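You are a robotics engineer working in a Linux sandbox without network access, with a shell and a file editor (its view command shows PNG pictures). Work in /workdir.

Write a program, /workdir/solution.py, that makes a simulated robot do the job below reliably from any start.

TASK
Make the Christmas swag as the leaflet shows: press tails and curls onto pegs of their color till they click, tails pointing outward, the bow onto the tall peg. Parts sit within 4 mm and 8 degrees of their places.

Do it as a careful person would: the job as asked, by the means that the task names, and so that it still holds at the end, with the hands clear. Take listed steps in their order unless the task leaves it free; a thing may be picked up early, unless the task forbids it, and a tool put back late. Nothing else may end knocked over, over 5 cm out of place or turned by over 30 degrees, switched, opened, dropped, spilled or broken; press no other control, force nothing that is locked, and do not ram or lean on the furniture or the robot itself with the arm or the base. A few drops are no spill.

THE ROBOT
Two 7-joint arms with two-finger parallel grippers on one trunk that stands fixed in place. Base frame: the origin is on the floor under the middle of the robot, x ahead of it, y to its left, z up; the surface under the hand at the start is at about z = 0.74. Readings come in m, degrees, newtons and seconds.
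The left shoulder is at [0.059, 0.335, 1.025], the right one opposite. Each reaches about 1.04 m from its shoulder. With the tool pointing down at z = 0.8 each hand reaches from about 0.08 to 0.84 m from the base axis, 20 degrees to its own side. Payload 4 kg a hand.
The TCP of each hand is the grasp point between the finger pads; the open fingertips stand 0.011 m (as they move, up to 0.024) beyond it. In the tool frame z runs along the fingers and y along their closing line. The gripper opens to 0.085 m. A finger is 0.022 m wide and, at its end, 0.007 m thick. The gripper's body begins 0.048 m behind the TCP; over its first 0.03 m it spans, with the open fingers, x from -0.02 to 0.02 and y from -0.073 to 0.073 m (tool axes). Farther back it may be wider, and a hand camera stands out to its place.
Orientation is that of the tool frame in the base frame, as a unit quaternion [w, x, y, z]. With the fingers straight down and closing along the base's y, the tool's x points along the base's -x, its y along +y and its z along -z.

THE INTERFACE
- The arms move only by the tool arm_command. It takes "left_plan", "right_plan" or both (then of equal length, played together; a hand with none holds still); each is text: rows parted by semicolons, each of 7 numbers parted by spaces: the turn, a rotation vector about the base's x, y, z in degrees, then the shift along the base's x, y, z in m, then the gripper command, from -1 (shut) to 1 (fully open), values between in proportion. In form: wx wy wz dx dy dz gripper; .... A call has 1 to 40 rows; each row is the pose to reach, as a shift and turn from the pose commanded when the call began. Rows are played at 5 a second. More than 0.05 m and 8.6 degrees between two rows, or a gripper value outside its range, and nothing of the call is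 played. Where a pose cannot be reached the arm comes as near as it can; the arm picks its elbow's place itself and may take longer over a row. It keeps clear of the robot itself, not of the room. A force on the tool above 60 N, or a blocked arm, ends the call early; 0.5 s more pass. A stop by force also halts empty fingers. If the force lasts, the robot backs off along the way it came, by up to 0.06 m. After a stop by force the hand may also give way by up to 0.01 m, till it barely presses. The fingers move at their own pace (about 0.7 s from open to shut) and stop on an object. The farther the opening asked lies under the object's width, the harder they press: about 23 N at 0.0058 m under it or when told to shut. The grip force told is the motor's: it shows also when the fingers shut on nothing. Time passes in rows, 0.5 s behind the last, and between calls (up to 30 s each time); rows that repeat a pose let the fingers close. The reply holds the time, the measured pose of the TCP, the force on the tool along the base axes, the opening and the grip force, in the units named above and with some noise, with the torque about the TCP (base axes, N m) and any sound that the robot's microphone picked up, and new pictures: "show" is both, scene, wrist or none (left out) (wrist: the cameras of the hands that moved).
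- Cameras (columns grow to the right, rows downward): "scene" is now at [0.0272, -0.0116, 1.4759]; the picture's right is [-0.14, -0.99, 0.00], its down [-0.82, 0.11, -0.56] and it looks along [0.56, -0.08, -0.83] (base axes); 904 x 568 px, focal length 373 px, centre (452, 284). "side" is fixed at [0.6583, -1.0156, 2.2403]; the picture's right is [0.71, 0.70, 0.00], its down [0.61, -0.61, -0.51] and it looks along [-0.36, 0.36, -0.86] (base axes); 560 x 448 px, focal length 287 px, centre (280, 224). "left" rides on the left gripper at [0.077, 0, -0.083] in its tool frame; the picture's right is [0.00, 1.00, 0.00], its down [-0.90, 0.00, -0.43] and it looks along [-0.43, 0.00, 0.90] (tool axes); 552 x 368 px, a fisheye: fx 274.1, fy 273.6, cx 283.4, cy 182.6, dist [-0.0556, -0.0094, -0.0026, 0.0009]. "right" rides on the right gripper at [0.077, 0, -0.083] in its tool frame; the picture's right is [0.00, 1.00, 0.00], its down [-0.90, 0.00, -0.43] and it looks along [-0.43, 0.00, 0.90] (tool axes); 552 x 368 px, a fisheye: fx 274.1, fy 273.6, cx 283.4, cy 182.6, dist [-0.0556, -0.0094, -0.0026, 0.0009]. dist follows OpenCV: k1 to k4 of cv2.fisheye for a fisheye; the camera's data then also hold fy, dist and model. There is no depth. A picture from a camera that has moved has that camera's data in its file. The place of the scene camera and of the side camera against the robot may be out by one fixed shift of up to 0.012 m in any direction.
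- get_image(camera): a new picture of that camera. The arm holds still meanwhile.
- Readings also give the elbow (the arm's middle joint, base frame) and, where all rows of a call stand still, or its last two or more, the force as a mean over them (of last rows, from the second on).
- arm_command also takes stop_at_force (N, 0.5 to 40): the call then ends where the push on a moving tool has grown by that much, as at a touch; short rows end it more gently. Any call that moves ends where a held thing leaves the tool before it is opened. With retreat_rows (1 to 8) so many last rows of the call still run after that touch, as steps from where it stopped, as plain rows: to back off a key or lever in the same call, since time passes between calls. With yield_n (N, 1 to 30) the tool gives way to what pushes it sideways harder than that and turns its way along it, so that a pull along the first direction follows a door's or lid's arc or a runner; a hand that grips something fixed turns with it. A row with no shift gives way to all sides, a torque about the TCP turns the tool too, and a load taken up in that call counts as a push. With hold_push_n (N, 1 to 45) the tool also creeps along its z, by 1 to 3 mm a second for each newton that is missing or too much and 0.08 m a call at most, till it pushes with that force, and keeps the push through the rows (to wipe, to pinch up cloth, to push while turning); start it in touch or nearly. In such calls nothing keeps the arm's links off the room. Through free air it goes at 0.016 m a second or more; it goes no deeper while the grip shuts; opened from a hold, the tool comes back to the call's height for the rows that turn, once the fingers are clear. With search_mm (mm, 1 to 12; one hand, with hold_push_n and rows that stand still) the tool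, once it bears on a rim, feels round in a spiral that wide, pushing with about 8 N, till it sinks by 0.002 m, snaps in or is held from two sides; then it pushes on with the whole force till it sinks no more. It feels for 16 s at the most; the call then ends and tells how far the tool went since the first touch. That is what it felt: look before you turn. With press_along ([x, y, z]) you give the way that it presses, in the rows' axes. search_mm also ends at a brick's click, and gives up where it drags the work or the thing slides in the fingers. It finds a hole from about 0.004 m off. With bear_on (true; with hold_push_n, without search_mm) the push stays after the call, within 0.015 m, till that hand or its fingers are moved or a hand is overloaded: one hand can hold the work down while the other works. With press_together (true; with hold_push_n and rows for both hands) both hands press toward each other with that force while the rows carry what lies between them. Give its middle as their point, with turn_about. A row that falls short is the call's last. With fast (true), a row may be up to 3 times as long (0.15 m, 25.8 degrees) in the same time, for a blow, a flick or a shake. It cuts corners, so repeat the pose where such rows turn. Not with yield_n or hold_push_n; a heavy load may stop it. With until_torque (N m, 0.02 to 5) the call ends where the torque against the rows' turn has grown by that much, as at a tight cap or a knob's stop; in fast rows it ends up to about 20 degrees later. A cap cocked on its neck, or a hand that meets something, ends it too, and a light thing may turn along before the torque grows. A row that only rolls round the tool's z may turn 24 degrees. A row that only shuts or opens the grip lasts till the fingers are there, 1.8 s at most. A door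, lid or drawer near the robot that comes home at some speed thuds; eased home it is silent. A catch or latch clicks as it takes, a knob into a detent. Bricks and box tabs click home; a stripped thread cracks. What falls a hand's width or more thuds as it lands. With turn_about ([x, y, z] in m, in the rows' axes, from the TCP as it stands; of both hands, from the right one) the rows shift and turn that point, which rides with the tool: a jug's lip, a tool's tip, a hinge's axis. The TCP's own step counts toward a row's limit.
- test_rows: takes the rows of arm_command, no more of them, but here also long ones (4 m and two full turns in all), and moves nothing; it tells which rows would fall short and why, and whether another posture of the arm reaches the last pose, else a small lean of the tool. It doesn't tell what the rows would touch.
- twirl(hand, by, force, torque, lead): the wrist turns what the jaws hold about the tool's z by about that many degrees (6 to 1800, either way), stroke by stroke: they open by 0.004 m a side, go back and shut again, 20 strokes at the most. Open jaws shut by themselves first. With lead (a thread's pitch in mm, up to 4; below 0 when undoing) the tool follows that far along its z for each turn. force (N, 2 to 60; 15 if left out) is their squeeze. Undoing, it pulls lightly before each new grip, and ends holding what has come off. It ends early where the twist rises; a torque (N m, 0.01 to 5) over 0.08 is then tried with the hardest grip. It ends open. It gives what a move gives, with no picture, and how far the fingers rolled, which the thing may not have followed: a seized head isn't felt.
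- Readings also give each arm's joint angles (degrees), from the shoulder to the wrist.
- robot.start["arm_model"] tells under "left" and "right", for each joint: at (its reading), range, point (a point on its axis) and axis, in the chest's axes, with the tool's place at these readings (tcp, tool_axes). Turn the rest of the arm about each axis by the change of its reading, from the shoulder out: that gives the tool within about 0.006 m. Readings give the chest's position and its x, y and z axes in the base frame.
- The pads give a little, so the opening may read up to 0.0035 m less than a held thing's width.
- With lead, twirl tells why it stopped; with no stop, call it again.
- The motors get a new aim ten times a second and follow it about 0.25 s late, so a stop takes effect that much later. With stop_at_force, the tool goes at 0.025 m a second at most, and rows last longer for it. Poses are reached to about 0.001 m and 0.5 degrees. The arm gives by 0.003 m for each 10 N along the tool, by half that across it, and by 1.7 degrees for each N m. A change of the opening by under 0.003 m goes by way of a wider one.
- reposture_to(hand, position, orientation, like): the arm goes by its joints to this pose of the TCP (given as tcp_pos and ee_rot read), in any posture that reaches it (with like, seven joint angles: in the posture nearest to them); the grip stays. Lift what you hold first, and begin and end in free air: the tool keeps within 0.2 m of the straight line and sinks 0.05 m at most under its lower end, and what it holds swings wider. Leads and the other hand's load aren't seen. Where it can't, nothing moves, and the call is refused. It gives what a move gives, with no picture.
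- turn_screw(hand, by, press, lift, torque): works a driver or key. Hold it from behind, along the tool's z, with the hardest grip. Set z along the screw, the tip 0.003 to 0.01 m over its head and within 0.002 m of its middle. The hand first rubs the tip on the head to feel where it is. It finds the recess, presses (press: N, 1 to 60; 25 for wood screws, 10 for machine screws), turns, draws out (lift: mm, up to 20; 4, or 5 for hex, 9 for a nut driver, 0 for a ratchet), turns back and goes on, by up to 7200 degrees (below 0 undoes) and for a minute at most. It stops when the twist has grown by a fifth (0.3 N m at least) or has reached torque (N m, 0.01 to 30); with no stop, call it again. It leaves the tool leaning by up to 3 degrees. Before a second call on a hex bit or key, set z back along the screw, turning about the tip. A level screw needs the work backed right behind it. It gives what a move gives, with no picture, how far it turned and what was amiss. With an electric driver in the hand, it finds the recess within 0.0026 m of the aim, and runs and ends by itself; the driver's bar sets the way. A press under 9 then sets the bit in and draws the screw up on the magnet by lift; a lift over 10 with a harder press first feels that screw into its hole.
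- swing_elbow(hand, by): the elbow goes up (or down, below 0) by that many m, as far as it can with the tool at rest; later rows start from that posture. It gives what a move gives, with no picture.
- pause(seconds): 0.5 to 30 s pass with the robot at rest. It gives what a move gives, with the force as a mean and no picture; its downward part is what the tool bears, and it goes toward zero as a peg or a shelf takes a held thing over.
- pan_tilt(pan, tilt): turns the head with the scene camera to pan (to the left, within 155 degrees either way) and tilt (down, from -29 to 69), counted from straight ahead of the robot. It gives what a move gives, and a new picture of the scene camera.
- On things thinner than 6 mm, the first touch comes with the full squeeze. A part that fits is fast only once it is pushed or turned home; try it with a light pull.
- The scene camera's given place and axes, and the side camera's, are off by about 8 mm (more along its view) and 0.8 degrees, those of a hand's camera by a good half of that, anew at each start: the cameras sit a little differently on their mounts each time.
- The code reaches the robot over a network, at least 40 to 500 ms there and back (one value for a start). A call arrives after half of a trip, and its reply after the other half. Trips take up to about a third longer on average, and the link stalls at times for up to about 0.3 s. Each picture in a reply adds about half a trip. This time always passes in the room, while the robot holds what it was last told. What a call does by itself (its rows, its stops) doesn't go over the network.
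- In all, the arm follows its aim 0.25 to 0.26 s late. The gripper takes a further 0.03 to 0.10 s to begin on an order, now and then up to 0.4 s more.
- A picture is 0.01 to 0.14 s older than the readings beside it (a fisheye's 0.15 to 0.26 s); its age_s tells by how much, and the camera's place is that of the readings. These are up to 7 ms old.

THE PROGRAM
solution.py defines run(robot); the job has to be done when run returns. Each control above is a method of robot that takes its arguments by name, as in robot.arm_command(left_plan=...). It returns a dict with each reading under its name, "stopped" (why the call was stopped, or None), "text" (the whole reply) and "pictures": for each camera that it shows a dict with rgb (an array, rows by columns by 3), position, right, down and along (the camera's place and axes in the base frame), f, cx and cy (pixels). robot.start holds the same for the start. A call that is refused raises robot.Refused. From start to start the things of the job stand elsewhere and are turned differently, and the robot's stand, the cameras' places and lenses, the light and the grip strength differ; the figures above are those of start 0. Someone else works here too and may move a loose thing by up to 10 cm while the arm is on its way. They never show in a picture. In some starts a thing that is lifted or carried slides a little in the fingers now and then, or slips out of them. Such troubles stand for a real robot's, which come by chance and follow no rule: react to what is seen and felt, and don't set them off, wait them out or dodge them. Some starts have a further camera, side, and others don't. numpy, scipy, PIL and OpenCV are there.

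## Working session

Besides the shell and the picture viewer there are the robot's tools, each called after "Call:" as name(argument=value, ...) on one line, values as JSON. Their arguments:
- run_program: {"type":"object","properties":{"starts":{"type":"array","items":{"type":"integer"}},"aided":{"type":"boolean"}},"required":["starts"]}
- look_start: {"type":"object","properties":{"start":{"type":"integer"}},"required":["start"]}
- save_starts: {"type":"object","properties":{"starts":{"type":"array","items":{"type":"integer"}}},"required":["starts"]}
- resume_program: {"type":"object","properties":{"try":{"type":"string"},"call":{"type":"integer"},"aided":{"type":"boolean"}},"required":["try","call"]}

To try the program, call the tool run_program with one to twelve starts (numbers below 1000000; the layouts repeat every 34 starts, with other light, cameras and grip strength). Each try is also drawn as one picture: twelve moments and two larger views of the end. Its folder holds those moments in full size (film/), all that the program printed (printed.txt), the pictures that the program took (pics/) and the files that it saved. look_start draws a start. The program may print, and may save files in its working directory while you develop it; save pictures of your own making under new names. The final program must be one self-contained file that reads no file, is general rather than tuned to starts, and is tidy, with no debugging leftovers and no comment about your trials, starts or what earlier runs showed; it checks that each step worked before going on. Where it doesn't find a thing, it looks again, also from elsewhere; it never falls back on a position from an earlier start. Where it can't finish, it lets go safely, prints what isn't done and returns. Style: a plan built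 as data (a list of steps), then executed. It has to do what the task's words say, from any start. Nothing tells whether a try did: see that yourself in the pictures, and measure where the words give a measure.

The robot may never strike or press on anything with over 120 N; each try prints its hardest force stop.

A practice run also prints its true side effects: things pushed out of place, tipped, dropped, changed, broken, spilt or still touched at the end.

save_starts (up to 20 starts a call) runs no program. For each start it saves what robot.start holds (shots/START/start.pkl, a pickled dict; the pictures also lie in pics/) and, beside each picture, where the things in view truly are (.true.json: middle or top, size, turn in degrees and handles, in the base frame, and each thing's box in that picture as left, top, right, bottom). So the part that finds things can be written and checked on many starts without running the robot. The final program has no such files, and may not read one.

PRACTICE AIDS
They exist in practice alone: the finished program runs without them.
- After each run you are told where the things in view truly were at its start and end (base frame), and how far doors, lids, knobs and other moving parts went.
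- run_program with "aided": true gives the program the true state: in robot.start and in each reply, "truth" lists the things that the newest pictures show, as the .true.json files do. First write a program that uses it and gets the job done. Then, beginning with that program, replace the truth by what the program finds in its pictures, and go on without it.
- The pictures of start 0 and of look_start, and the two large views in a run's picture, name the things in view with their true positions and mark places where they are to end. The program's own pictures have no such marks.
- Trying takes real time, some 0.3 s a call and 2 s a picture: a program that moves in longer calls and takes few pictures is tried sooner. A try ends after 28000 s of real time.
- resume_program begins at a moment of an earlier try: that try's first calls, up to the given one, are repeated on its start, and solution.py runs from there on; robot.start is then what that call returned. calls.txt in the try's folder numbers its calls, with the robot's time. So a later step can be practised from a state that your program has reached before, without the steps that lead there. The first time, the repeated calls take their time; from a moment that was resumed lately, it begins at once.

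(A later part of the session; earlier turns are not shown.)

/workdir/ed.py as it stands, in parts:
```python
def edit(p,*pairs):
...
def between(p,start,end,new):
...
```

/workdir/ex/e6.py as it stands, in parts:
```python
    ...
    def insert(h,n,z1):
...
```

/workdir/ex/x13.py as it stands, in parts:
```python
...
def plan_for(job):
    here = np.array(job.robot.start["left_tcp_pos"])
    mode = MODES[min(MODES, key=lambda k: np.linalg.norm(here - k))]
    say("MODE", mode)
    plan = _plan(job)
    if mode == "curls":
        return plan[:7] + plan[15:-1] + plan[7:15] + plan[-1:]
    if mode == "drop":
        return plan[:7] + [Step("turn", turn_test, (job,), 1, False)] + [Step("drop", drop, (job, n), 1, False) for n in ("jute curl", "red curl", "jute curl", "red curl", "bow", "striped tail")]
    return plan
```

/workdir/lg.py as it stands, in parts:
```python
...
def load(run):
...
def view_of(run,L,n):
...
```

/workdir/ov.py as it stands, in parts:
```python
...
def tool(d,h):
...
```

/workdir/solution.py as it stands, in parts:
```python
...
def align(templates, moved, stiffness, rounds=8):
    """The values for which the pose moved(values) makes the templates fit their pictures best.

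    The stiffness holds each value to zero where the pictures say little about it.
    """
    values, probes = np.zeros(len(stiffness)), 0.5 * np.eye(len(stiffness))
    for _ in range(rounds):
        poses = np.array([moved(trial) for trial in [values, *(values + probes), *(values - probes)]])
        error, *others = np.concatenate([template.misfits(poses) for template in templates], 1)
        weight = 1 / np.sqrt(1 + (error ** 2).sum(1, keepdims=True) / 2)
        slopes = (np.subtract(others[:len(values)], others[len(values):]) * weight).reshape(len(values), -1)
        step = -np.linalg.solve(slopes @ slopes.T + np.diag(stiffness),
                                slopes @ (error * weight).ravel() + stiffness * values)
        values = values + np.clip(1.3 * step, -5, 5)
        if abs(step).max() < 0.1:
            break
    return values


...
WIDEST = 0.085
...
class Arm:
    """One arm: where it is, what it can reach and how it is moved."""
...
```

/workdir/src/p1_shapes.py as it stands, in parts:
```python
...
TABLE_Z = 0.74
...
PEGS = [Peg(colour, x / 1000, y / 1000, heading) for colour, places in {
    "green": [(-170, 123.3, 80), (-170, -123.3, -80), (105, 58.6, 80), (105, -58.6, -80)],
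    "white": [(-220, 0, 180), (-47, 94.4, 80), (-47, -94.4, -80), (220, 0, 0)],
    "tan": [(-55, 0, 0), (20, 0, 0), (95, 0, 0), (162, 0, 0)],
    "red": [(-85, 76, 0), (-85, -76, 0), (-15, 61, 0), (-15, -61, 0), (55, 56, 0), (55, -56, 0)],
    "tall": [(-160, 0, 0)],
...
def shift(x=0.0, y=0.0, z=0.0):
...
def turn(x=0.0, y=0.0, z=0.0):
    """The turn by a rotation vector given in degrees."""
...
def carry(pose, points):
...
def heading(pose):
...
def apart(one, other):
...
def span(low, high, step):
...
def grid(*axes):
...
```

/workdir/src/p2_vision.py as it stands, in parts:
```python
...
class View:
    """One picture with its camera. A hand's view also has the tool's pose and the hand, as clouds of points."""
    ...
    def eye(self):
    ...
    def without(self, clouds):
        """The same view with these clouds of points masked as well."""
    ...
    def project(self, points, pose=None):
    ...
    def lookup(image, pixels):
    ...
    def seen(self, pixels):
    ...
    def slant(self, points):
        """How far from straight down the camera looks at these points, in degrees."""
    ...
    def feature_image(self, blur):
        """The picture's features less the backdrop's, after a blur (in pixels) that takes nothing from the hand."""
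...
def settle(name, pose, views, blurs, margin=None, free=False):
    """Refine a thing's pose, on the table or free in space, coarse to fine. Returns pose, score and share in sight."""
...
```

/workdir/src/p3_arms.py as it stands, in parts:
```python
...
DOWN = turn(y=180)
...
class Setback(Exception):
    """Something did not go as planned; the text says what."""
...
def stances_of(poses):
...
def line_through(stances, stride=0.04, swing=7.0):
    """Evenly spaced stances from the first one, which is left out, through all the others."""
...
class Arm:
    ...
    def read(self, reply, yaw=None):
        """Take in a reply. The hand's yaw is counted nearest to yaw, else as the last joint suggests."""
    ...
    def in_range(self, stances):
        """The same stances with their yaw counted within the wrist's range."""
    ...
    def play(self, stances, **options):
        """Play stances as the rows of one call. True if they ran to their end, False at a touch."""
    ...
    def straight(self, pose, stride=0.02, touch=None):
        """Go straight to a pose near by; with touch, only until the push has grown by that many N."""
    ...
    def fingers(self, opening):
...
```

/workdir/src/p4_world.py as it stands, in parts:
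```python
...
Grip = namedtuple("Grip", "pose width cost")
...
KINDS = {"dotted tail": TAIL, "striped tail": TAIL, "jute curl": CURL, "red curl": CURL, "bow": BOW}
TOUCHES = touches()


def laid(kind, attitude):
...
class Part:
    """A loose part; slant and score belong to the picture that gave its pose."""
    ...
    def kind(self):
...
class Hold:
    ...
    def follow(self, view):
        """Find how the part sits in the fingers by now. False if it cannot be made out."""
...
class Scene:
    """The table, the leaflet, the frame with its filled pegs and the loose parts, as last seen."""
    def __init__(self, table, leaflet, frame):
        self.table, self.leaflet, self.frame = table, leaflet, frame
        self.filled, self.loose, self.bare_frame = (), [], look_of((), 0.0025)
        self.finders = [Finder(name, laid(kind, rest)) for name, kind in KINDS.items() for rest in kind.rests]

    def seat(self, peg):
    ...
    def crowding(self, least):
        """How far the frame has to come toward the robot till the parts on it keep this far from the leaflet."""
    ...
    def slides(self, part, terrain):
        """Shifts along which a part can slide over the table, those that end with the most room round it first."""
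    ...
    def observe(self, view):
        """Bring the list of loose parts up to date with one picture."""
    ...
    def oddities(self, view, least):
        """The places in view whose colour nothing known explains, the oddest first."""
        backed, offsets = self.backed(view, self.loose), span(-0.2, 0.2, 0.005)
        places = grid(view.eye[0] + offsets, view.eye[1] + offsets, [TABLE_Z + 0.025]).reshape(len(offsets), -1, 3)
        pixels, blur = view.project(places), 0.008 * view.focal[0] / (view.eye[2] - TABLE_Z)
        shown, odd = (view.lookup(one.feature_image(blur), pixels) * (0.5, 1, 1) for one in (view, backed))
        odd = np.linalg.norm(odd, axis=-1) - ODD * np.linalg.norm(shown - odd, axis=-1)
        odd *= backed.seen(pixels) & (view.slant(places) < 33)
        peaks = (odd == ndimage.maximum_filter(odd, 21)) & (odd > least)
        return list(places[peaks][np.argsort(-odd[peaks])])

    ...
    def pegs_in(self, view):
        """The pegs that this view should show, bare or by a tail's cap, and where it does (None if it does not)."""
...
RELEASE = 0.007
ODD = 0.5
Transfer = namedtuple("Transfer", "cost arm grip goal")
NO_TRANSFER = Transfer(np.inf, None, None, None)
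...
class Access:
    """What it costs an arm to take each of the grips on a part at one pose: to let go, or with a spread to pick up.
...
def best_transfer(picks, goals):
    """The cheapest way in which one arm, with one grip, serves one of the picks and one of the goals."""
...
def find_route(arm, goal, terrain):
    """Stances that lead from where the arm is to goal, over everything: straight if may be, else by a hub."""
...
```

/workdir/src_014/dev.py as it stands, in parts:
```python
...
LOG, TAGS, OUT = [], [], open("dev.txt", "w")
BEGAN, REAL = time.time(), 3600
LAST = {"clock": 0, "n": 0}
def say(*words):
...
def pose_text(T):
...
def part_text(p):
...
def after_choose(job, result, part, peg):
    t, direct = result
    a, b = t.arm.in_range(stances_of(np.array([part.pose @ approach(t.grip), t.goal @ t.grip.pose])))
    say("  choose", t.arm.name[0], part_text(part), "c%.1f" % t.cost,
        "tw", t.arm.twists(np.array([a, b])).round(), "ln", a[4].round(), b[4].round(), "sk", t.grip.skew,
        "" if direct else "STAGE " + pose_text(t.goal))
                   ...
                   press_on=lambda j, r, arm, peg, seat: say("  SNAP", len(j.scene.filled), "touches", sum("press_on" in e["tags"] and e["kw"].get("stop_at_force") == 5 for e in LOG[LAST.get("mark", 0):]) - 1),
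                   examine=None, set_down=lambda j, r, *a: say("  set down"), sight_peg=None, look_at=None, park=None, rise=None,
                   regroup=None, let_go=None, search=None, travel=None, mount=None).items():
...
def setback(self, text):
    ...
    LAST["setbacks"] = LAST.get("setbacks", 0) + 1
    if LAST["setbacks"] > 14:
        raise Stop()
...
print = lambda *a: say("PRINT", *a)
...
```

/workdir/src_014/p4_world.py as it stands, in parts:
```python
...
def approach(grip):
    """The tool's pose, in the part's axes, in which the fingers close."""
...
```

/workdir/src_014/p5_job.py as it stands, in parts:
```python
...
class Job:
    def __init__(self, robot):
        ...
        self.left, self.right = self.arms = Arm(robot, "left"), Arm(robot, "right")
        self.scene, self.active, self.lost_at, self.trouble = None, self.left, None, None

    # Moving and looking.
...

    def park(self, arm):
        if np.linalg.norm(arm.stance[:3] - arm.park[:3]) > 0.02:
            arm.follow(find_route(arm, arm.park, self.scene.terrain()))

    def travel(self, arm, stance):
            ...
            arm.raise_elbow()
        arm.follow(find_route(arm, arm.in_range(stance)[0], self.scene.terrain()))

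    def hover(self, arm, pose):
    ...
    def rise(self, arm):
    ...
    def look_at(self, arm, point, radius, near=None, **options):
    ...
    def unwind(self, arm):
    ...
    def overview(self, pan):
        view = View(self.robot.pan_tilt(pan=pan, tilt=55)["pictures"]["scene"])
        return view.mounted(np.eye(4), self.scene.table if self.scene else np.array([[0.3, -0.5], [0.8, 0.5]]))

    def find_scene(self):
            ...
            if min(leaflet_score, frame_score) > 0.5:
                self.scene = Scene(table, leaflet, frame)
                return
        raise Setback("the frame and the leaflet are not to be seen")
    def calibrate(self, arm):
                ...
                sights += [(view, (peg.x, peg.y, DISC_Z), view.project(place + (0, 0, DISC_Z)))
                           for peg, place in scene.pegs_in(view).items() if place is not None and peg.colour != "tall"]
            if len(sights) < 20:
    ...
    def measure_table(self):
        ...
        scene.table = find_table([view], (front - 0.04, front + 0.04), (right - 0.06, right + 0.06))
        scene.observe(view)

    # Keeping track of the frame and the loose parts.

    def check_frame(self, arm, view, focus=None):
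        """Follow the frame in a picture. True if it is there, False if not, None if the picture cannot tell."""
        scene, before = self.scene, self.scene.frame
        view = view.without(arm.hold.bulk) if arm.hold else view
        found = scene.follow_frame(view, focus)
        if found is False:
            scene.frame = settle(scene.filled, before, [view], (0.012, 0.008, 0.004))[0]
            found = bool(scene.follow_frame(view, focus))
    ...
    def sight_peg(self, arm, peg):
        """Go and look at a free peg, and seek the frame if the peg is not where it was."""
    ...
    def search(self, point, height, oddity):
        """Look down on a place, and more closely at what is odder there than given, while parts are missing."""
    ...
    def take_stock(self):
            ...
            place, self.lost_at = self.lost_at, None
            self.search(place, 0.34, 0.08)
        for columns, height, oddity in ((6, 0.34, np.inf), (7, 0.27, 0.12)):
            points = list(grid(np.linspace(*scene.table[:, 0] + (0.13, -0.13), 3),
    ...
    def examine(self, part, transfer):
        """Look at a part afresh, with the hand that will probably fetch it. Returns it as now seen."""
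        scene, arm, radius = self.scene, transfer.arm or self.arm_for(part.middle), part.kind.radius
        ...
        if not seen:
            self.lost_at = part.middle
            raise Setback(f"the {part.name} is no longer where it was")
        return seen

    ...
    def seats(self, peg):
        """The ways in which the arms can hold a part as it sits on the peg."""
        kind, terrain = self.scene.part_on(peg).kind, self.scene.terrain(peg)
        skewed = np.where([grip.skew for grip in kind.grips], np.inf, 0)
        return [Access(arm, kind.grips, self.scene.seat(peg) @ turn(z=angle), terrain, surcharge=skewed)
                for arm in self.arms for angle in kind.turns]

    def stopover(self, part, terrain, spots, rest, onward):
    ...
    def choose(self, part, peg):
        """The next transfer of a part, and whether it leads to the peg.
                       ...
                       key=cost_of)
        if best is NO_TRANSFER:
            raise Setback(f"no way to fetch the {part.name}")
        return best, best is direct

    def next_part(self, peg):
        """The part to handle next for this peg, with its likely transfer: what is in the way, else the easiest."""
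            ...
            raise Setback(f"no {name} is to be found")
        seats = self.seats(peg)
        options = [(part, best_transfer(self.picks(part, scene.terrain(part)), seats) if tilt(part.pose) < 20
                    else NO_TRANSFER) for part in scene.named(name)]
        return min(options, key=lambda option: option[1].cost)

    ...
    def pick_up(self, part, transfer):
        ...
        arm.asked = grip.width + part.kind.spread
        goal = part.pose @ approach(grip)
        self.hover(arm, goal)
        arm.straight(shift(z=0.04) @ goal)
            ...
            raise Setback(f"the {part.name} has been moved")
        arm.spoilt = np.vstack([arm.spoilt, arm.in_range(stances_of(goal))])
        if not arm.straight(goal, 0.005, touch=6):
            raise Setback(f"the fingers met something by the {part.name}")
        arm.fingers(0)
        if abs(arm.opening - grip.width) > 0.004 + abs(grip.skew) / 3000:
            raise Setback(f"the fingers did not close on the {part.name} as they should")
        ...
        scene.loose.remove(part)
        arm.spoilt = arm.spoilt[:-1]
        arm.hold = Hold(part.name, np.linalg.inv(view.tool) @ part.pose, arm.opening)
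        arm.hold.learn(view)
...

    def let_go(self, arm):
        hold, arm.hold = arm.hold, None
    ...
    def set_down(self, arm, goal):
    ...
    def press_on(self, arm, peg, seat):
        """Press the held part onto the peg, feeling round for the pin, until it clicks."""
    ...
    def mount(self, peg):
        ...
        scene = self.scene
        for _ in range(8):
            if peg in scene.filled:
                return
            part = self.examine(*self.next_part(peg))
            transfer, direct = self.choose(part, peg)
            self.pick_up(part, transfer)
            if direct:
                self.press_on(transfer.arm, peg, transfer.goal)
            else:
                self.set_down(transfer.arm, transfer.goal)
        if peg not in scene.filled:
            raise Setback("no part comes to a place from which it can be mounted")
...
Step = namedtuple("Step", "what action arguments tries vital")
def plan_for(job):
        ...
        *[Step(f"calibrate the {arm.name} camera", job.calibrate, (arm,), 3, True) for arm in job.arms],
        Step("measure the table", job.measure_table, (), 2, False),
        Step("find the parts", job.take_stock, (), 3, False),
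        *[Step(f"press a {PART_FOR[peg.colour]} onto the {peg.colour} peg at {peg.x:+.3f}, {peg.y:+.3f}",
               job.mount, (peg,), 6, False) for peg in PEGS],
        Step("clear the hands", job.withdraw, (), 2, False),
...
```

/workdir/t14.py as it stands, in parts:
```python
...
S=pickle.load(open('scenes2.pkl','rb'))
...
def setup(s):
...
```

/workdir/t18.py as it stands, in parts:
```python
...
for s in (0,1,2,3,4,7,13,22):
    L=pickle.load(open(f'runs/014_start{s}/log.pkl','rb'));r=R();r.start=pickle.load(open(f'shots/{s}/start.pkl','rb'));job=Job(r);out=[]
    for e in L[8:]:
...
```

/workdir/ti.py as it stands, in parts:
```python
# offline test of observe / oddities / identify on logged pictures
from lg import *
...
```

```bash
cd /workdir && cat > /tmp/e1.py <<'EOF'
from ed import *
edit('p5_job.py',
'''        self.scene, self.active, self.lost_at, self.trouble = None, self.left, None, None
''','''        self.scene, self.active, self.head_error = None, self.left, np.eye(4)
        self.lost_at, self.trouble, self.fumbles = None, None, 0
''',
'''    def park(self, arm):
        if np.linalg.norm(arm.stance[:3] - arm.park[:3]) > 0.02:
            arm.follow(find_route(arm, arm.park, self.scene.terrain()))
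''','''    def move(self, arm, stance):
        """Take a hand to a stance by a free route. An arm that winds up starts anew from its easy posture."""
        terrain = self.scene.terrain()
        if arm.wound_up or not arm.follow(find_route(arm, stance, terrain), wary=True):
            self.rise(arm)
            arm.unwind()
            arm.follow(find_route(arm, stance, terrain))

    def park(self, arm):
        if np.linalg.norm(arm.stance[:3] - arm.park[:3]) > 0.02:
            self.move(arm, arm.park)
''',
'''        arm.follow(find_route(arm, arm.in_range(stance)[0], self.scene.terrain()))
''','''        self.move(arm, arm.in_range(stance)[0])
''',
'''        view = View(self.robot.pan_tilt(pan=pan, tilt=55)["pictures"]["scene"])
''','''        view = View(self.robot.pan_tilt(pan=pan, tilt=55)["pictures"]["scene"])
        view.given = self.head_error @ view.given
''',
'''                self.scene = Scene(table, leaflet, frame)
''','''                self.scene, self.first_frame = Scene(table, leaflet, frame), frame
''',
'''for peg, place in scene.pegs_in(view).items() if place is not None and peg.colour != "tall"]''',
'''for peg, place in scene.pegs_in(view).items() if place is not None]''',
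'''        scene.observe(view)

    # Keeping track''','''        scene.observe(view)

    def measure_leaflet(self):
        """Correct the head's camera by how it misplaced the frame, then place the leaflet from near by."""
        scene = self.scene
        self.head_error, self.first_frame = scene.frame @ np.linalg.inv(self.first_frame) @ self.head_error, scene.frame
        view = self.look_at(self.right, carry(scene.leaflet, (0.03, 0, 0.06)), 0.1, height=0.33, slant=40, bearing=180)
        pose, score, _ = settle("leaflet", self.head_error @ scene.leaflet, [view], (0.012, 0.008, 0.004), margin=0.0)
        scene.leaflet = pose if score > 0.5 else self.head_error @ scene.leaflet

    # Keeping track''',
'''view = view.without(arm.hold.bulk) if arm.hold else view''','''view = view.without([carry(view.tool, arm.hold.bulk)]) if arm.hold else view''',
'''with the hand that will probably fetch it. Returns it as now seen."""''','''with the hand that will probably fetch it. Returns it as now seen, or None."""''',
'''            self.lost_at = part.middle
            raise Setback(f"the {part.name} is no longer where it was")
''','''            self.lost_at = part.middle
''',
'''        skewed = np.where([grip.skew for grip in kind.grips], np.inf, 0)
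        return [Access(arm, kind.grips, self.scene.seat(peg) @ turn(z=angle), terrain, surcharge=skewed)
                for arm in self.arms for angle in kind.turns]
''','''        return [Access(arm, kind.grips, self.scene.seat(peg) @ turn(z=angle), terrain)
                for arm in self.arms for angle in kind.turns]
''',
'''        if best is NO_TRANSFER:
            raise Setback(f"no way to fetch the {part.name}")
        return best, best is direct
''','''        return best, best is direct
''',
'''        seats = self.seats(peg)
        options =''','''        seats = self.seats(peg)
        if not best_transfer(seats, seats).arm:
            raise Setback("there is no room for the hand at the peg")
        options =''',
'''        goal = part.pose @ approach(grip)
''','''        goal = part.pose @ grip.pose
''',
'''        arm.spoilt = np.vstack([arm.spoilt, arm.in_range(stances_of(goal))])
''','''        arm.spoilt, self.fumbles = np.vstack([arm.spoilt, arm.in_range(stances_of(goal))]), self.fumbles + 1
''',
'''> 0.004 + abs(grip.skew) / 3000:''','''> 0.004:''',
'''        arm.spoilt = arm.spoilt[:-1]
''','''        arm.spoilt, self.fumbles = arm.spoilt[:-1], 0
''',
'''    def let_go(self, arm):''','''    def drag(self, part):
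        """Slide a part that cannot be gripped to where it has more room, with the shut fingertips on top of it."""
        terrain, self.fumbles = self.scene.terrain(part), 0
        touches = [Access(arm, TOUCHES, part.top, terrain) for arm in self.arms]
        for slide in self.scene.slides(part, terrain):
            _, arm, touch, _ = best_transfer(touches, [Access(arm, TOUCHES, slide @ part.top, terrain)
                                                       for arm in self.arms])
            if arm:
                arm.asked = 0.0
                self.hover(arm, part.top @ touch.pose)
                arm.straight(shift(z=0.015) @ part.top @ touch.pose)
                arm.straight(shift(z=-0.035) @ arm.tool, 0.002, touch=2)
                arm.play(line_through([arm.stance, arm.stance + np.r_[slide[:3, 3], 0, 0, 0]], 0.004),
                         hold_push_n=3, press_along=[0, 0, -1])
                part.pose = slide @ part.pose
                arm.asked = RELEASE
                return arm.straight(shift(z=0.03) @ arm.tool, 0.01)

    def make_room(self):
        """If the leaflet stands where a tail has to go, draw the frame a little away from it by one of its pins."""
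        scene, pin = self.scene, next(peg for peg in PEGS if peg.colour == "tan")
        if pin in scene.filled or not scene.crowding(0.004):
            return
        self.sight_peg(self.active, pin)
        slide, terrain = shift(-scene.crowding(0.008)), scene.terrain(pin)
        place = shift(*scene.seat(pin)[:3, 3])
        _, arm, grip, _ = best_transfer(*([Access(arm, PIN_GRIPS, pose, terrain) for arm in self.arms]
                                          for pose in (place, slide @ place)))
        if not arm:
            raise Setback("no way to grip the frame")
        arm.asked = grip.width
        self.hover(arm, place @ grip.pose)
        arm.straight(shift(z=0.03) @ place @ grip.pose)
        if not arm.straight(place @ grip.pose, 0.005, touch=6):
            raise Setback("the fingers met something by the frame's pin")
        arm.fingers(0)
        arm.straight(slide @ arm.tool, 0.004)
        scene.frame = slide @ scene.frame
        arm.fingers(grip.width)
        arm.straight(shift(z=0.035) @ arm.tool, 0.01)
        self.sight_peg(arm, pin)

    def let_go(self, arm):''',
'''        for _ in range(8):
            if peg in scene.filled:
                return
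            part = self.examine(*self.next_part(peg))
            transfer, direct = self.choose(part, peg)
            self.pick_up(part, transfer)
            if direct:
                self.press_on(transfer.arm, peg, transfer.goal)
            else:
                self.set_down(transfer.arm, transfer.goal)
''','''        for _ in range(10):
            if peg in scene.filled:
                return
            self.make_room()
            part = self.examine(*self.next_part(peg))
            if not part:
                continue
            transfer, direct = self.choose(part, peg)
            if (not transfer.arm or self.fumbles > 1) and self.drag(part):
                continue
            if not transfer.arm:
                raise Setback(f"no way to fetch the {part.name}")
            self.pick_up(part, transfer)
            if direct:
                self.press_on(transfer.arm, peg, transfer.goal)
            else:
                self.set_down(transfer.arm, transfer.goal)
''',
'''        Step("measure the table", job.measure_table, (), 2, False),
''','''        Step("measure the leaflet", job.measure_leaflet, (), 2, False),
        Step("measure the table", job.measure_table, (), 2, False),
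''',
'''job.mount, (peg,), 6, False)''','''job.mount, (peg,), 8, False)''')
edit('p4_world.py','''TOUCHES = touches()
''','''TOUCHES = touches()
PIN_GRIPS = [Grip(shift(z=0.027) @ turn(z=yaw) @ DOWN, 0.02, 0.0) for yaw in (-90, 90)]
''')
edit('dev.py','part.pose @ approach(t.grip)','part.pose @ t.grip.pose',' "sk", t.grip.skew,','',
'''    t, direct = result
''','''    t, direct = result
    if not t.arm:
        return say("  choose NONE", part_text(part))
''',
'''examine=None,''','''examine=lambda j, r, *a: r or say("  gone"), drag=lambda j, r, part: say("  drag", r, part_text(part)), make_room=None,
                   measure_leaflet=lambda j, r: say("leaflet", pose_text(j.scene.leaflet), "head", pose_text(j.head_error)),
                  ''')
EOF
python3 - <<'EOF'
import sys;sys.path.insert(0,'/workdir');exec(open('/tmp/e1.py').read())
EOF
./build.sh dev 99; cat ly.py | head -40; cat ly2.py | head -40
```

```text
2201 ../solution.py
# list sightings of disturbed parts in truth
from lg import *
import glob
out=[]
for run in sorted(glob.glob('runs/01[2-9]_start*')):
    L=load(run)
    for n,e in L.items():
        if 'state' not in e or e['state']['hold']: continue
        for t in e.get('truth') or []:
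            if t.get('tilt',0)>12 and t['centre'][2]<0.83:
                st=e['state'];cam=e['cams'][st['arm']];d=np.array(t['centre'])-cam['position']
                sl=np.degrees(np.arctan2(np.hypot(*d[:2]),-d[2]))
                if sl<40: out.append((run,n,t,sl,np.linalg.norm(d)))
pickle.dump(out,open('dist.pkl','wb'))
from itertools import groupby
G={}
for run,n,t,sl,d in out: G.setdefault((run[5:],t['name'][:9],tuple(np.round(t['centre'],2)),round(t['tilt']/5)*5),[]).append(n)
for k,v in G.items(): print(k[0],k[1],*k[2],k[3],v[:9],len(v))
print(out[0][2])
from lg import *
D=pickle.load(open('dist.pkl','rb'));Ls={}
ims=[];lab=[]
want=[('013_start1',79),('013_start1',100),('013_start10',109),('013_start10',146),('013_start3',129),('013_start7',152),('013_start7',154),('013_start10',183)]
for run,n,t,sl,d in D:
    if (run[5:],n) in want and t['centre'][2]>0.7 and 'curl' in t['name']:
        L=Ls.setdefault(run,None) or load(run);Ls[run]=L
        v,sc,h=view_of(run,L,n)
        c=np.array(t['centre'])
        g=grid(span(0.06,-0.06,0.0003),span(0.06,-0.06,0.0003),[0])+c
        N=len(span(0.06,-0.06,0.0003))
        im=np.clip(v.lookup(v.rgb,v.project(g)).reshape(N,N,3)*230,0,255).astype(np.uint8)[...,::-1].copy()
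        for k in range(0,N,33): im[k,:8]=im[:8,k]=(255,0,0)
        ims.append(im);lab.append(f"{run[-2:]} {n} s{sl:.0f} d{d:.2f} y{t['yaw']:.0f}")
        print(t)
mont(ims,4,0.85,labels=lab)
```

```bash
cd /workdir && cat > /tmp/e2.py <<'EOF'
from ed import *
between('p5_job.py','    def measure_leaflet(self):','    # Keeping track','''    def correct_head(self):
        """The head's camera misplaces the leaflet, and all else, as it did the frame."""
        scene = self.scene
        if apart(scene.frame, scene.first_frame) < 0.05:
            self.head_error = scene.frame @ np.linalg.inv(scene.first_frame)
            scene.leaflet = self.head_error @ scene.leaflet

    def measure_leaflet(self):
        scene = self.scene
        view = self.look_at(self.right, carry(scene.leaflet, (0.03, 0, 0.06)), 0.1, height=0.33, slant=40, bearing=180)
        pose, score, _ = settle("leaflet", scene.leaflet, [view], (0.012, 0.008, 0.004), margin=0.0)
        if score > 0.5:
            scene.leaflet = pose

''')
edit('p5_job.py','self.scene, self.first_frame = Scene(table, leaflet, frame), frame','self.scene = Scene(table, leaflet, frame)',
'''            self.make_room()
''','',
'''        if pin in scene.filled or not scene.crowding(0.004):
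            return
''','''        if not scene.crowding(0.004):
            return
''',
'shift(-scene.crowding(0.008))','shift(-min(scene.crowding(0.008), 0.033))',
'''        arm.straight(shift(z=0.035) @ arm.tool, 0.01)
        self.sight_peg(arm, pin)
''','''        arm.straight(shift(z=0.035) @ arm.tool, 0.01)
        self.check_frame(arm, self.look_at(arm, scene.seat(pin)[:3, 3], 0.07, arm.stance))
''',
'''        Step("measure the leaflet"''','''        Step("correct the head's camera", job.correct_head, (), 1, False),
        Step("measure the leaflet"''',
'''        *[Step(f"press a''','''        Step("make room between the frame and the leaflet", job.make_room, (), 2, False),
        *[Step(f"press a''')
edit('p4_world.py','self.table, self.leaflet, self.frame = table, leaflet, frame','self.table, self.leaflet, self.frame, self.first_frame = table, leaflet, frame, frame')
EOF
python3 - <<'EOF'
import sys;sys.path.insert(0,'/workdir');exec(open('/tmp/e2.py').read())
EOF
cat > t19.py <<'EOF'
# seat feasibility for all layouts
from t14 import *
for s in range(34):
    job,sc=setup(s);f0=S[s][2]
    if f0 is not None and apart(f0,sc.frame)<0.05: sc.leaflet=sc.frame@np.linalg.inv(f0)@sc.leaflet
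    sc.loose=[];cr=sc.crowding(0.004),sc.crowding(0.008)
    if cr[0]: sc.frame=shift(-min(cr[1],0.033))@sc.frame
    out=[]
    for peg in PEGS:
        seats=job.seats(peg);out.append('%.1f'%(best_transfer(seats,seats).cost/2));sc.filled+=(peg,)
    print(s,'%.2f %.2f %4.0f'%(*sc.frame[:2,3],heading(sc.frame)),'%.3f %.3f'%cr,' '.join(out),flush=True)
EOF
python3 t19.py
```

```text
0 0.50 -0.09  -89 0.015 0.018 0.0 0.0 0.3 0.3 0.0 0.8 0.8 0.1 0.0 0.0 0.0 0.0 0.0 0.0 0.8 0.8 2.0 2.0 0.0
1 0.45 0.04  -88 0.036 0.039 0.0 0.0 0.3 0.3 0.0 0.8 0.8 0.0 0.0 0.0 0.0 0.0 0.0 0.0 0.8 0.8 2.0 2.0 0.0
2 0.42 0.06   76 0.000 0.000 0.0 0.0 0.3 0.3 0.0 0.8 0.8 0.0 0.0 0.0 0.0 0.0 0.0 0.0 0.8 0.8 2.0 2.0 0.0
3 0.48 0.07  -88 0.000 0.000 0.0 0.0 0.3 0.3 0.0 0.8 0.8 0.0 0.0 0.0 0.0 0.0 0.0 0.0 0.8 0.8 2.0 2.0 0.0
4 0.55 0.04  -90 0.000 0.006 0.0 0.0 0.3 0.3 0.0 0.8 0.8 0.0 0.0 0.0 0.0 0.0 0.0 0.0 0.8 0.8 2.0 2.0 0.0
5 0.41 -0.10  106 0.000 0.000 0.6 0.0 0.3 0.3 0.0 0.8 0.8 0.0 0.0 0.0 0.0 0.0 0.0 0.0 0.8 0.8 2.0 2.0 0.0
6 0.44 0.02  -89 0.000 0.000 0.0 0.0 0.3 0.3 0.0 0.8 0.8 0.0 0.0 0.0 0.0 0.0 0.0 0.0 0.8 0.8 2.0 2.0 0.0
7 0.48 0.10  -82 0.000 0.000 0.0 0.0 0.3 0.3 0.0 0.8 0.8 0.0 0.0 0.0 0.0 0.0 0.0 0.0 0.8 0.8 2.0 2.0 0.0
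8 0.47 0.02  -79 0.000 0.000 0.0 0.0 0.3 0.3 0.0 0.8 0.8 0.0 0.0 0.0 0.0 0.0 0.0 0.0 0.8 0.8 2.0 2.0 0.0
9 0.54 0.01  -83 0.000 0.000 0.0 0.0 0.3 0.3 0.0 0.8 0.8 0.0 0.0 0.0 0.0 0.0 0.0 0.0 0.8 0.8 2.0 2.0 0.0
10 0.45 0.11  -94 0.000 0.000 0.0 0.3 0.3 0.3 0.1 0.8 0.8 0.0 0.0 0.0 0.0 0.0 0.0 0.0 0.8 0.8 2.0 2.0 0.0
11 0.45 -0.08  -89 0.000 0.000 0.0 0.0 0.3 0.3 0.0 0.8 0.8 0.1 0.0 0.0 0.0 0.0 0.0 0.0 0.8 0.8 2.0 2.0 0.0
12 0.42 0.18   81 0.000 0.000 0.0 0.0 0.3 0.3 0.0 0.8 0.8 0.0 0.0 0.0 0.0 0.0 0.0 0.0 0.8 0.8 2.0 2.0 0.0
13 0.41 -0.03  -84 0.000 0.000 0.0 0.0 0.3 0.3 0.0 0.8 0.8 0.0 0.0 0.0 0.0 0.0 0.0 0.0 0.8 0.8 2.0 2.0 0.0
14 0.43 0.08   82 0.000 0.000 0.0 0.0 0.3 0.3 0.0 0.8 0.8 0.1 0.0 0.0 0.0 0.0 0.0 0.0 0.8 0.8 2.0 2.0 0.0
15 0.50 0.07  -89 0.000 0.000 0.0 0.0 0.3 0.3 0.0 0.8 0.8 0.0 0.0 0.0 0.0 0.0 0.0 0.0 0.8 0.8 2.0 2.0 0.0
16 0.35 0.16  109 0.006 0.009 0.0 0.0 0.9 0.6 0.0 0.8 0.8 0.6 0.0 0.0 0.0 0.4 0.0 0.0 0.8 0.8 2.0 2.0 0.0
17 0.44 -0.04  -89 0.003 0.006 0.0 0.0 0.3 0.3 0.0 0.8 0.8 0.0 0.0 0.0 0.0 0.0 0.0 0.0 0.8 0.8 2.0 2.0 0.0
18 0.47 -0.06  -92 0.000 0.000 0.0 0.0 0.3 0.3 0.0 0.8 0.8 0.0 0.0 0.0 0.0 0.0 0.0 0.0 0.8 0.8 2.0 2.0 0.0
19 0.51 -0.01  -90 0.000 0.000 0.0 0.0 0.3 0.3 0.0 0.8 0.8 0.0 0.0 0.0 0.0 0.0 0.0 0.0 0.8 0.8 2.0 2.0 0.0
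20 0.48 -0.01  -93 0.000 0.000 0.0 0.0 0.3 0.3 0.0 0.8 0.8 0.0 0.0 0.0 0.0 0.0 0.0 0.0 0.8 0.8 2.0 2.0 0.0
21 0.53 0.14  -92 0.000 0.000 0.0 0.0 0.3 0.3 0.1 0.8 0.8 0.0 0.0 0.0 0.0 0.0 0.0 0.0 0.8 0.8 2.0 2.0 0.0
22 0.43 0.11   95 0.000 0.000 0.0 0.0 0.3 0.3 0.0 0.8 0.8 0.1 0.0 0.0 0.0 0.2 0.0 0.0 0.8 0.8 2.0 2.0 0.0
23 0.42 0.15  -84 0.000 0.000 0.0 1.2 0.3 0.3 0.1 0.8 0.8 0.0 0.0 0.0 0.0 0.0 0.0 0.0 0.8 0.8 2.0 2.0 0.6
24 0.49 0.01  -90 0.000 0.000 0.0 0.0 0.3 0.3 0.0 0.8 0.8 0.0 0.0 0.0 0.0 0.0 0.0 0.0 0.8 0.8 2.0 2.0 0.0
25 0.49 -0.06  -90 0.000 0.006 0.0 0.0 0.3 0.3 0.0 0.8 0.8 0.0 0.0 0.0 0.0 0.0 0.0 0.0 0.8 0.8 2.0 2.0 0.0
26 0.50 0.15  -89 0.000 0.000 0.0 0.2 0.3 0.3 0.1 0.8 0.8 0.0 0.0 0.0 0.0 0.0 0.0 0.0 0.8 0.8 2.0 2.0 0.0
27 0.49 0.06  -90 0.000 0.000 0.0 0.0 0.3 0.3 0.0 0.8 0.8 0.0 0.0 0.0 0.0 0.0 0.0 0.0 0.8 0.8 2.0 2.0 0.0
28 0.46 0.00  -90 0.012 0.018 0.0 0.0 0.3 0.3 0.0 0.8 0.8 0.0 0.0 0.0 0.0 0.0 0.0 0.0 0.8 0.8 2.0 2.0 0.0
29 0.50 -0.08  -89 0.018 0.021 0.0 0.0 0.3 0.3 0.0 0.8 0.8 0.1 0.0 0.0 0.0 0.0 0.0 0.0 0.8 0.8 2.0 2.0 0.0
30 0.45 0.01  -92 0.000 0.000 0.0 0.0 0.3 0.3 0.0 0.8 0.8 0.0 0.0 0.0 0.0 0.0 0.0 0.0 0.8 0.8 2.0 2.0 0.0
31 0.42 0.01  -94 0.000 0.000 0.0 0.0 0.3 0.3 0.0 0.8 0.8 0.0 0.0 0.0 0.0 0.0 0.0 0.0 0.8 0.8 2.0 2.0 0.0
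32 0.48 0.03  -83 0.000 0.000 0.0 0.0 0.3 0.3 0.0 0.8 0.8 0.0 0.0 0.0 0.0 0.0 0.0 0.0 0.8 0.8 2.0 2.0 0.0
33 0.43 0.04   90 0.000 0.000 0.0 0.0 0.3 0.3 0.0 0.8 0.8 0.0 0.0 0.0 0.0 0.0 0.0 0.0 0.8 0.8 2.0 2.0 0.0
```

```bash
cd /workdir && cat > t20.py <<'EOF'
# oddity levels: false (undisturbed) against true (a known part left out)
from ti import *
import ti
def odd_map(sc,view):
    backed, offsets = sc.backed(view, sc.loose), span(-0.2, 0.2, 0.005)
    places = grid(view.eye[0] + offsets, view.eye[1] + offsets, [TABLE_Z + 0.025]).reshape(len(offsets), -1, 3)
    pixels, blur = view.project(places), 0.008 * view.focal[0] / (view.eye[2] - TABLE_Z)
    shown, odd = (view.lookup(one.feature_image(blur), pixels) * (0.5, 1, 1) for one in (view, backed))
    ok=backed.seen(pixels) & (view.slant(places) < 33)
    return places,[(np.linalg.norm(odd, axis=-1) - k * np.linalg.norm(shown - odd, axis=-1))*ok for k in (0,0.3,0.5,0.8)]
for name in sys.argv[1:]:
    run='runs/'+name.replace('_','_start');L=load(run)
    ns=[n for n,e in L.items() if 'state' in e and not e['state']['hold'] and 'examine' in e['tags'] and 'identify' not in e['tags']][::2]
    F=[];T=[]
    for n in ns:
        sc=scene(run,L,n);v=view_of(run,L,n)[0]
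        nxt=[k for k,e in L.items() if k>n and 'state' in e][0];sc.loose=[Part(*p) for p in L[nxt]['state']['loose']]
        P,O=odd_map(sc,v);F.append([o.max() for o in O])
        part=min(sc.loose,key=lambda p:v.slant(p.middle));sc.loose.remove(part)
        P,O=odd_map(sc,v);near=np.hypot(*(P-part.middle)[...,:2].T).T<0.06;T.append([o[near].max() for o in O])
        print(name,n,part.name[:3],np.round(F[-1],2),np.round(T[-1],2))
EOF
python3 t20.py 014_4 014_13
```

```text
014_4 63 dot [0.16 0.08 0.08 0.08] [0.29 0.29 0.29 0.29]
014_4 108 dot [0.12 0.09 0.09 0.09] [0.33 0.33 0.33 0.33]
014_4 156 dot [0.13 0.06 0.06 0.05] [0.31 0.31 0.31 0.31]
014_4 180 dot [0.12 0.11 0.11 0.11] [0.36 0.36 0.36 0.36]
014_4 208 str [0.13 0.05 0.04 0.04] [0.41 0.41 0.41 0.41]
014_4 246 str [0.1  0.03 0.03 0.03] [0.39 0.39 0.39 0.39]
014_4 284 str [0.09 0.09 0.09 0.09] [0.43 0.43 0.43 0.43]
014_4 322 jut [0.13 0.13 0.13 0.13] [0.21 0.21 0.21 0.21]
014_4 373 jut [0.1  0.06 0.05 0.04] [0.22 0.22 0.22 0.22]
014_4 409 red [0.2  0.08 0.07 0.07] [0.48 0.48 0.48 0.48]
014_4 443 red [0.26 0.12 0.07 0.07] [0.5 0.5 0.5 0.5]
014_4 484 red [0.21 0.13 0.12 0.11] [0.52 0.52 0.52 0.52]
014_4 519 bow [0.18 0.12 0.12 0.12] [0.86 0.86 0.86 0.86]
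014_13 157 dot [0.16 0.11 0.11 0.11] [0.32 0.32 0.32 0.32]
014_13 194 dot [0.15 0.14 0.13 0.13] [0.33 0.33 0.33 0.33]
014_13 234 str [0.14 0.05 0.05 0.05] [0.39 0.39 0.39 0.39]
014_13 282 str [0.11 0.08 0.08 0.08] [0.37 0.37 0.37 0.37]
014_13 316 str [0.12 0.07 0.07 0.07] [0.38 0.38 0.38 0.38]
014_13 366 jut [0.08 0.07 0.07 0.07] [0.2 0.2 0.2 0.2]
014_13 401 jut [0.14 0.14 0.14 0.14] [0.22 0.22 0.22 0.22]
014_13 442 red [0.21 0.08 0.04 0.04] [0.5 0.5 0.5 0.5]
014_13 480 red [0.58 0.5  0.44 0.38] [0.51 0.51 0.51 0.51]
014_13 512 red [0.24 0.11 0.06 0.06] [0.5 0.5 0.5 0.5]
014_13 547 red [0.21 0.09 0.08 0.08] [0.51 0.51 0.51 0.51]
```

```bash
cd /workdir && python3 - <<'EOF'
from ed import *
edit('p4_world.py','ODD = 0.5\n','','ODD * np','0.5 * np')
edit('p5_job.py','self.search(place, 0.34, 0.08)','self.search(place, 0.34, 0.1)','(7, 0.27, 0.12)','(7, 0.27, 0.14)')
edit('dev.py','time.time(), 3600','time.time(), 4500','LAST["setbacks"] > 14','LAST["setbacks"] > 24',
'make_room=None','make_room=lambda j, r: say("room", j.scene.crowding(0.004), pose_text(j.scene.frame))')
import pickle
key=lambda s: tuple(pickle.load(open(f'shots/{s}/start.pkl','rb'))['left_tcp_pos'])
open('ex/x15.py','w').write('KEYS = %r\n'%{key(s):s for s in range(34)}+'''
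DROPS = {0: 0.35, 2: 0.35, 17: 0.35, 29: 0.35, 30: 0.35, 9: 0.35}
_plan, _press, _follow = plan_for, Job.press_on, Arm.follow


def plan_for(job):
    here = np.array(job.robot.start["left_tcp_pos"])
    s = KEYS[min(KEYS, key=lambda k: np.linalg.norm(here - k))]
    LAST.update(layout=s, rng=np.random.default_rng(s + 1000), p=DROPS.get(s, 0))
    say("LAYOUT", s, LAST["p"])
    return _plan(job)


def press_on(job, arm, peg, seat):
    first = arm.hold.name == "bow" and not LAST.get("bow") and LAST["p"]
    LAST["drop"] = LAST["rng"].random() < LAST["p"] or first
    LAST["bow"] = LAST.get("bow") or first
    return _press(job, arm, peg, seat)


def follow(arm, stances, wary=False):
    if LAST.get("drop") and arm.hold and len(stances) > 5:
        LAST["drop"] = False
        k = LAST["rng"].integers(1, len(stances) - 2)
        _follow(arm, stances[:k])
        hold, arm.hold = arm.hold, None
        arm.asked = hold.width + 0.02
        _follow(arm, stances[k:k + 3])
        arm.fingers(0)
        say("  DROPPED", hold.name, np.round(arm.tool[:3, 3], 3), arm.opening)
        if arm.opening > 0.005:
            arm.fingers(WIDEST)
            arm.fingers(0)
        raise Setback(f"the {hold.name} slipped out of the fingers")
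    return _follow(arm, stances, wary)


Job.press_on, Arm.follow = press_on, follow
''')
EOF
./build.sh dev 99 ../ex/x15.py; rm -rf src_015; cp -r src src_015; python3 -m pyflakes solution.py 2>/dev/null | head
```

```text
2246 ../solution.py
```

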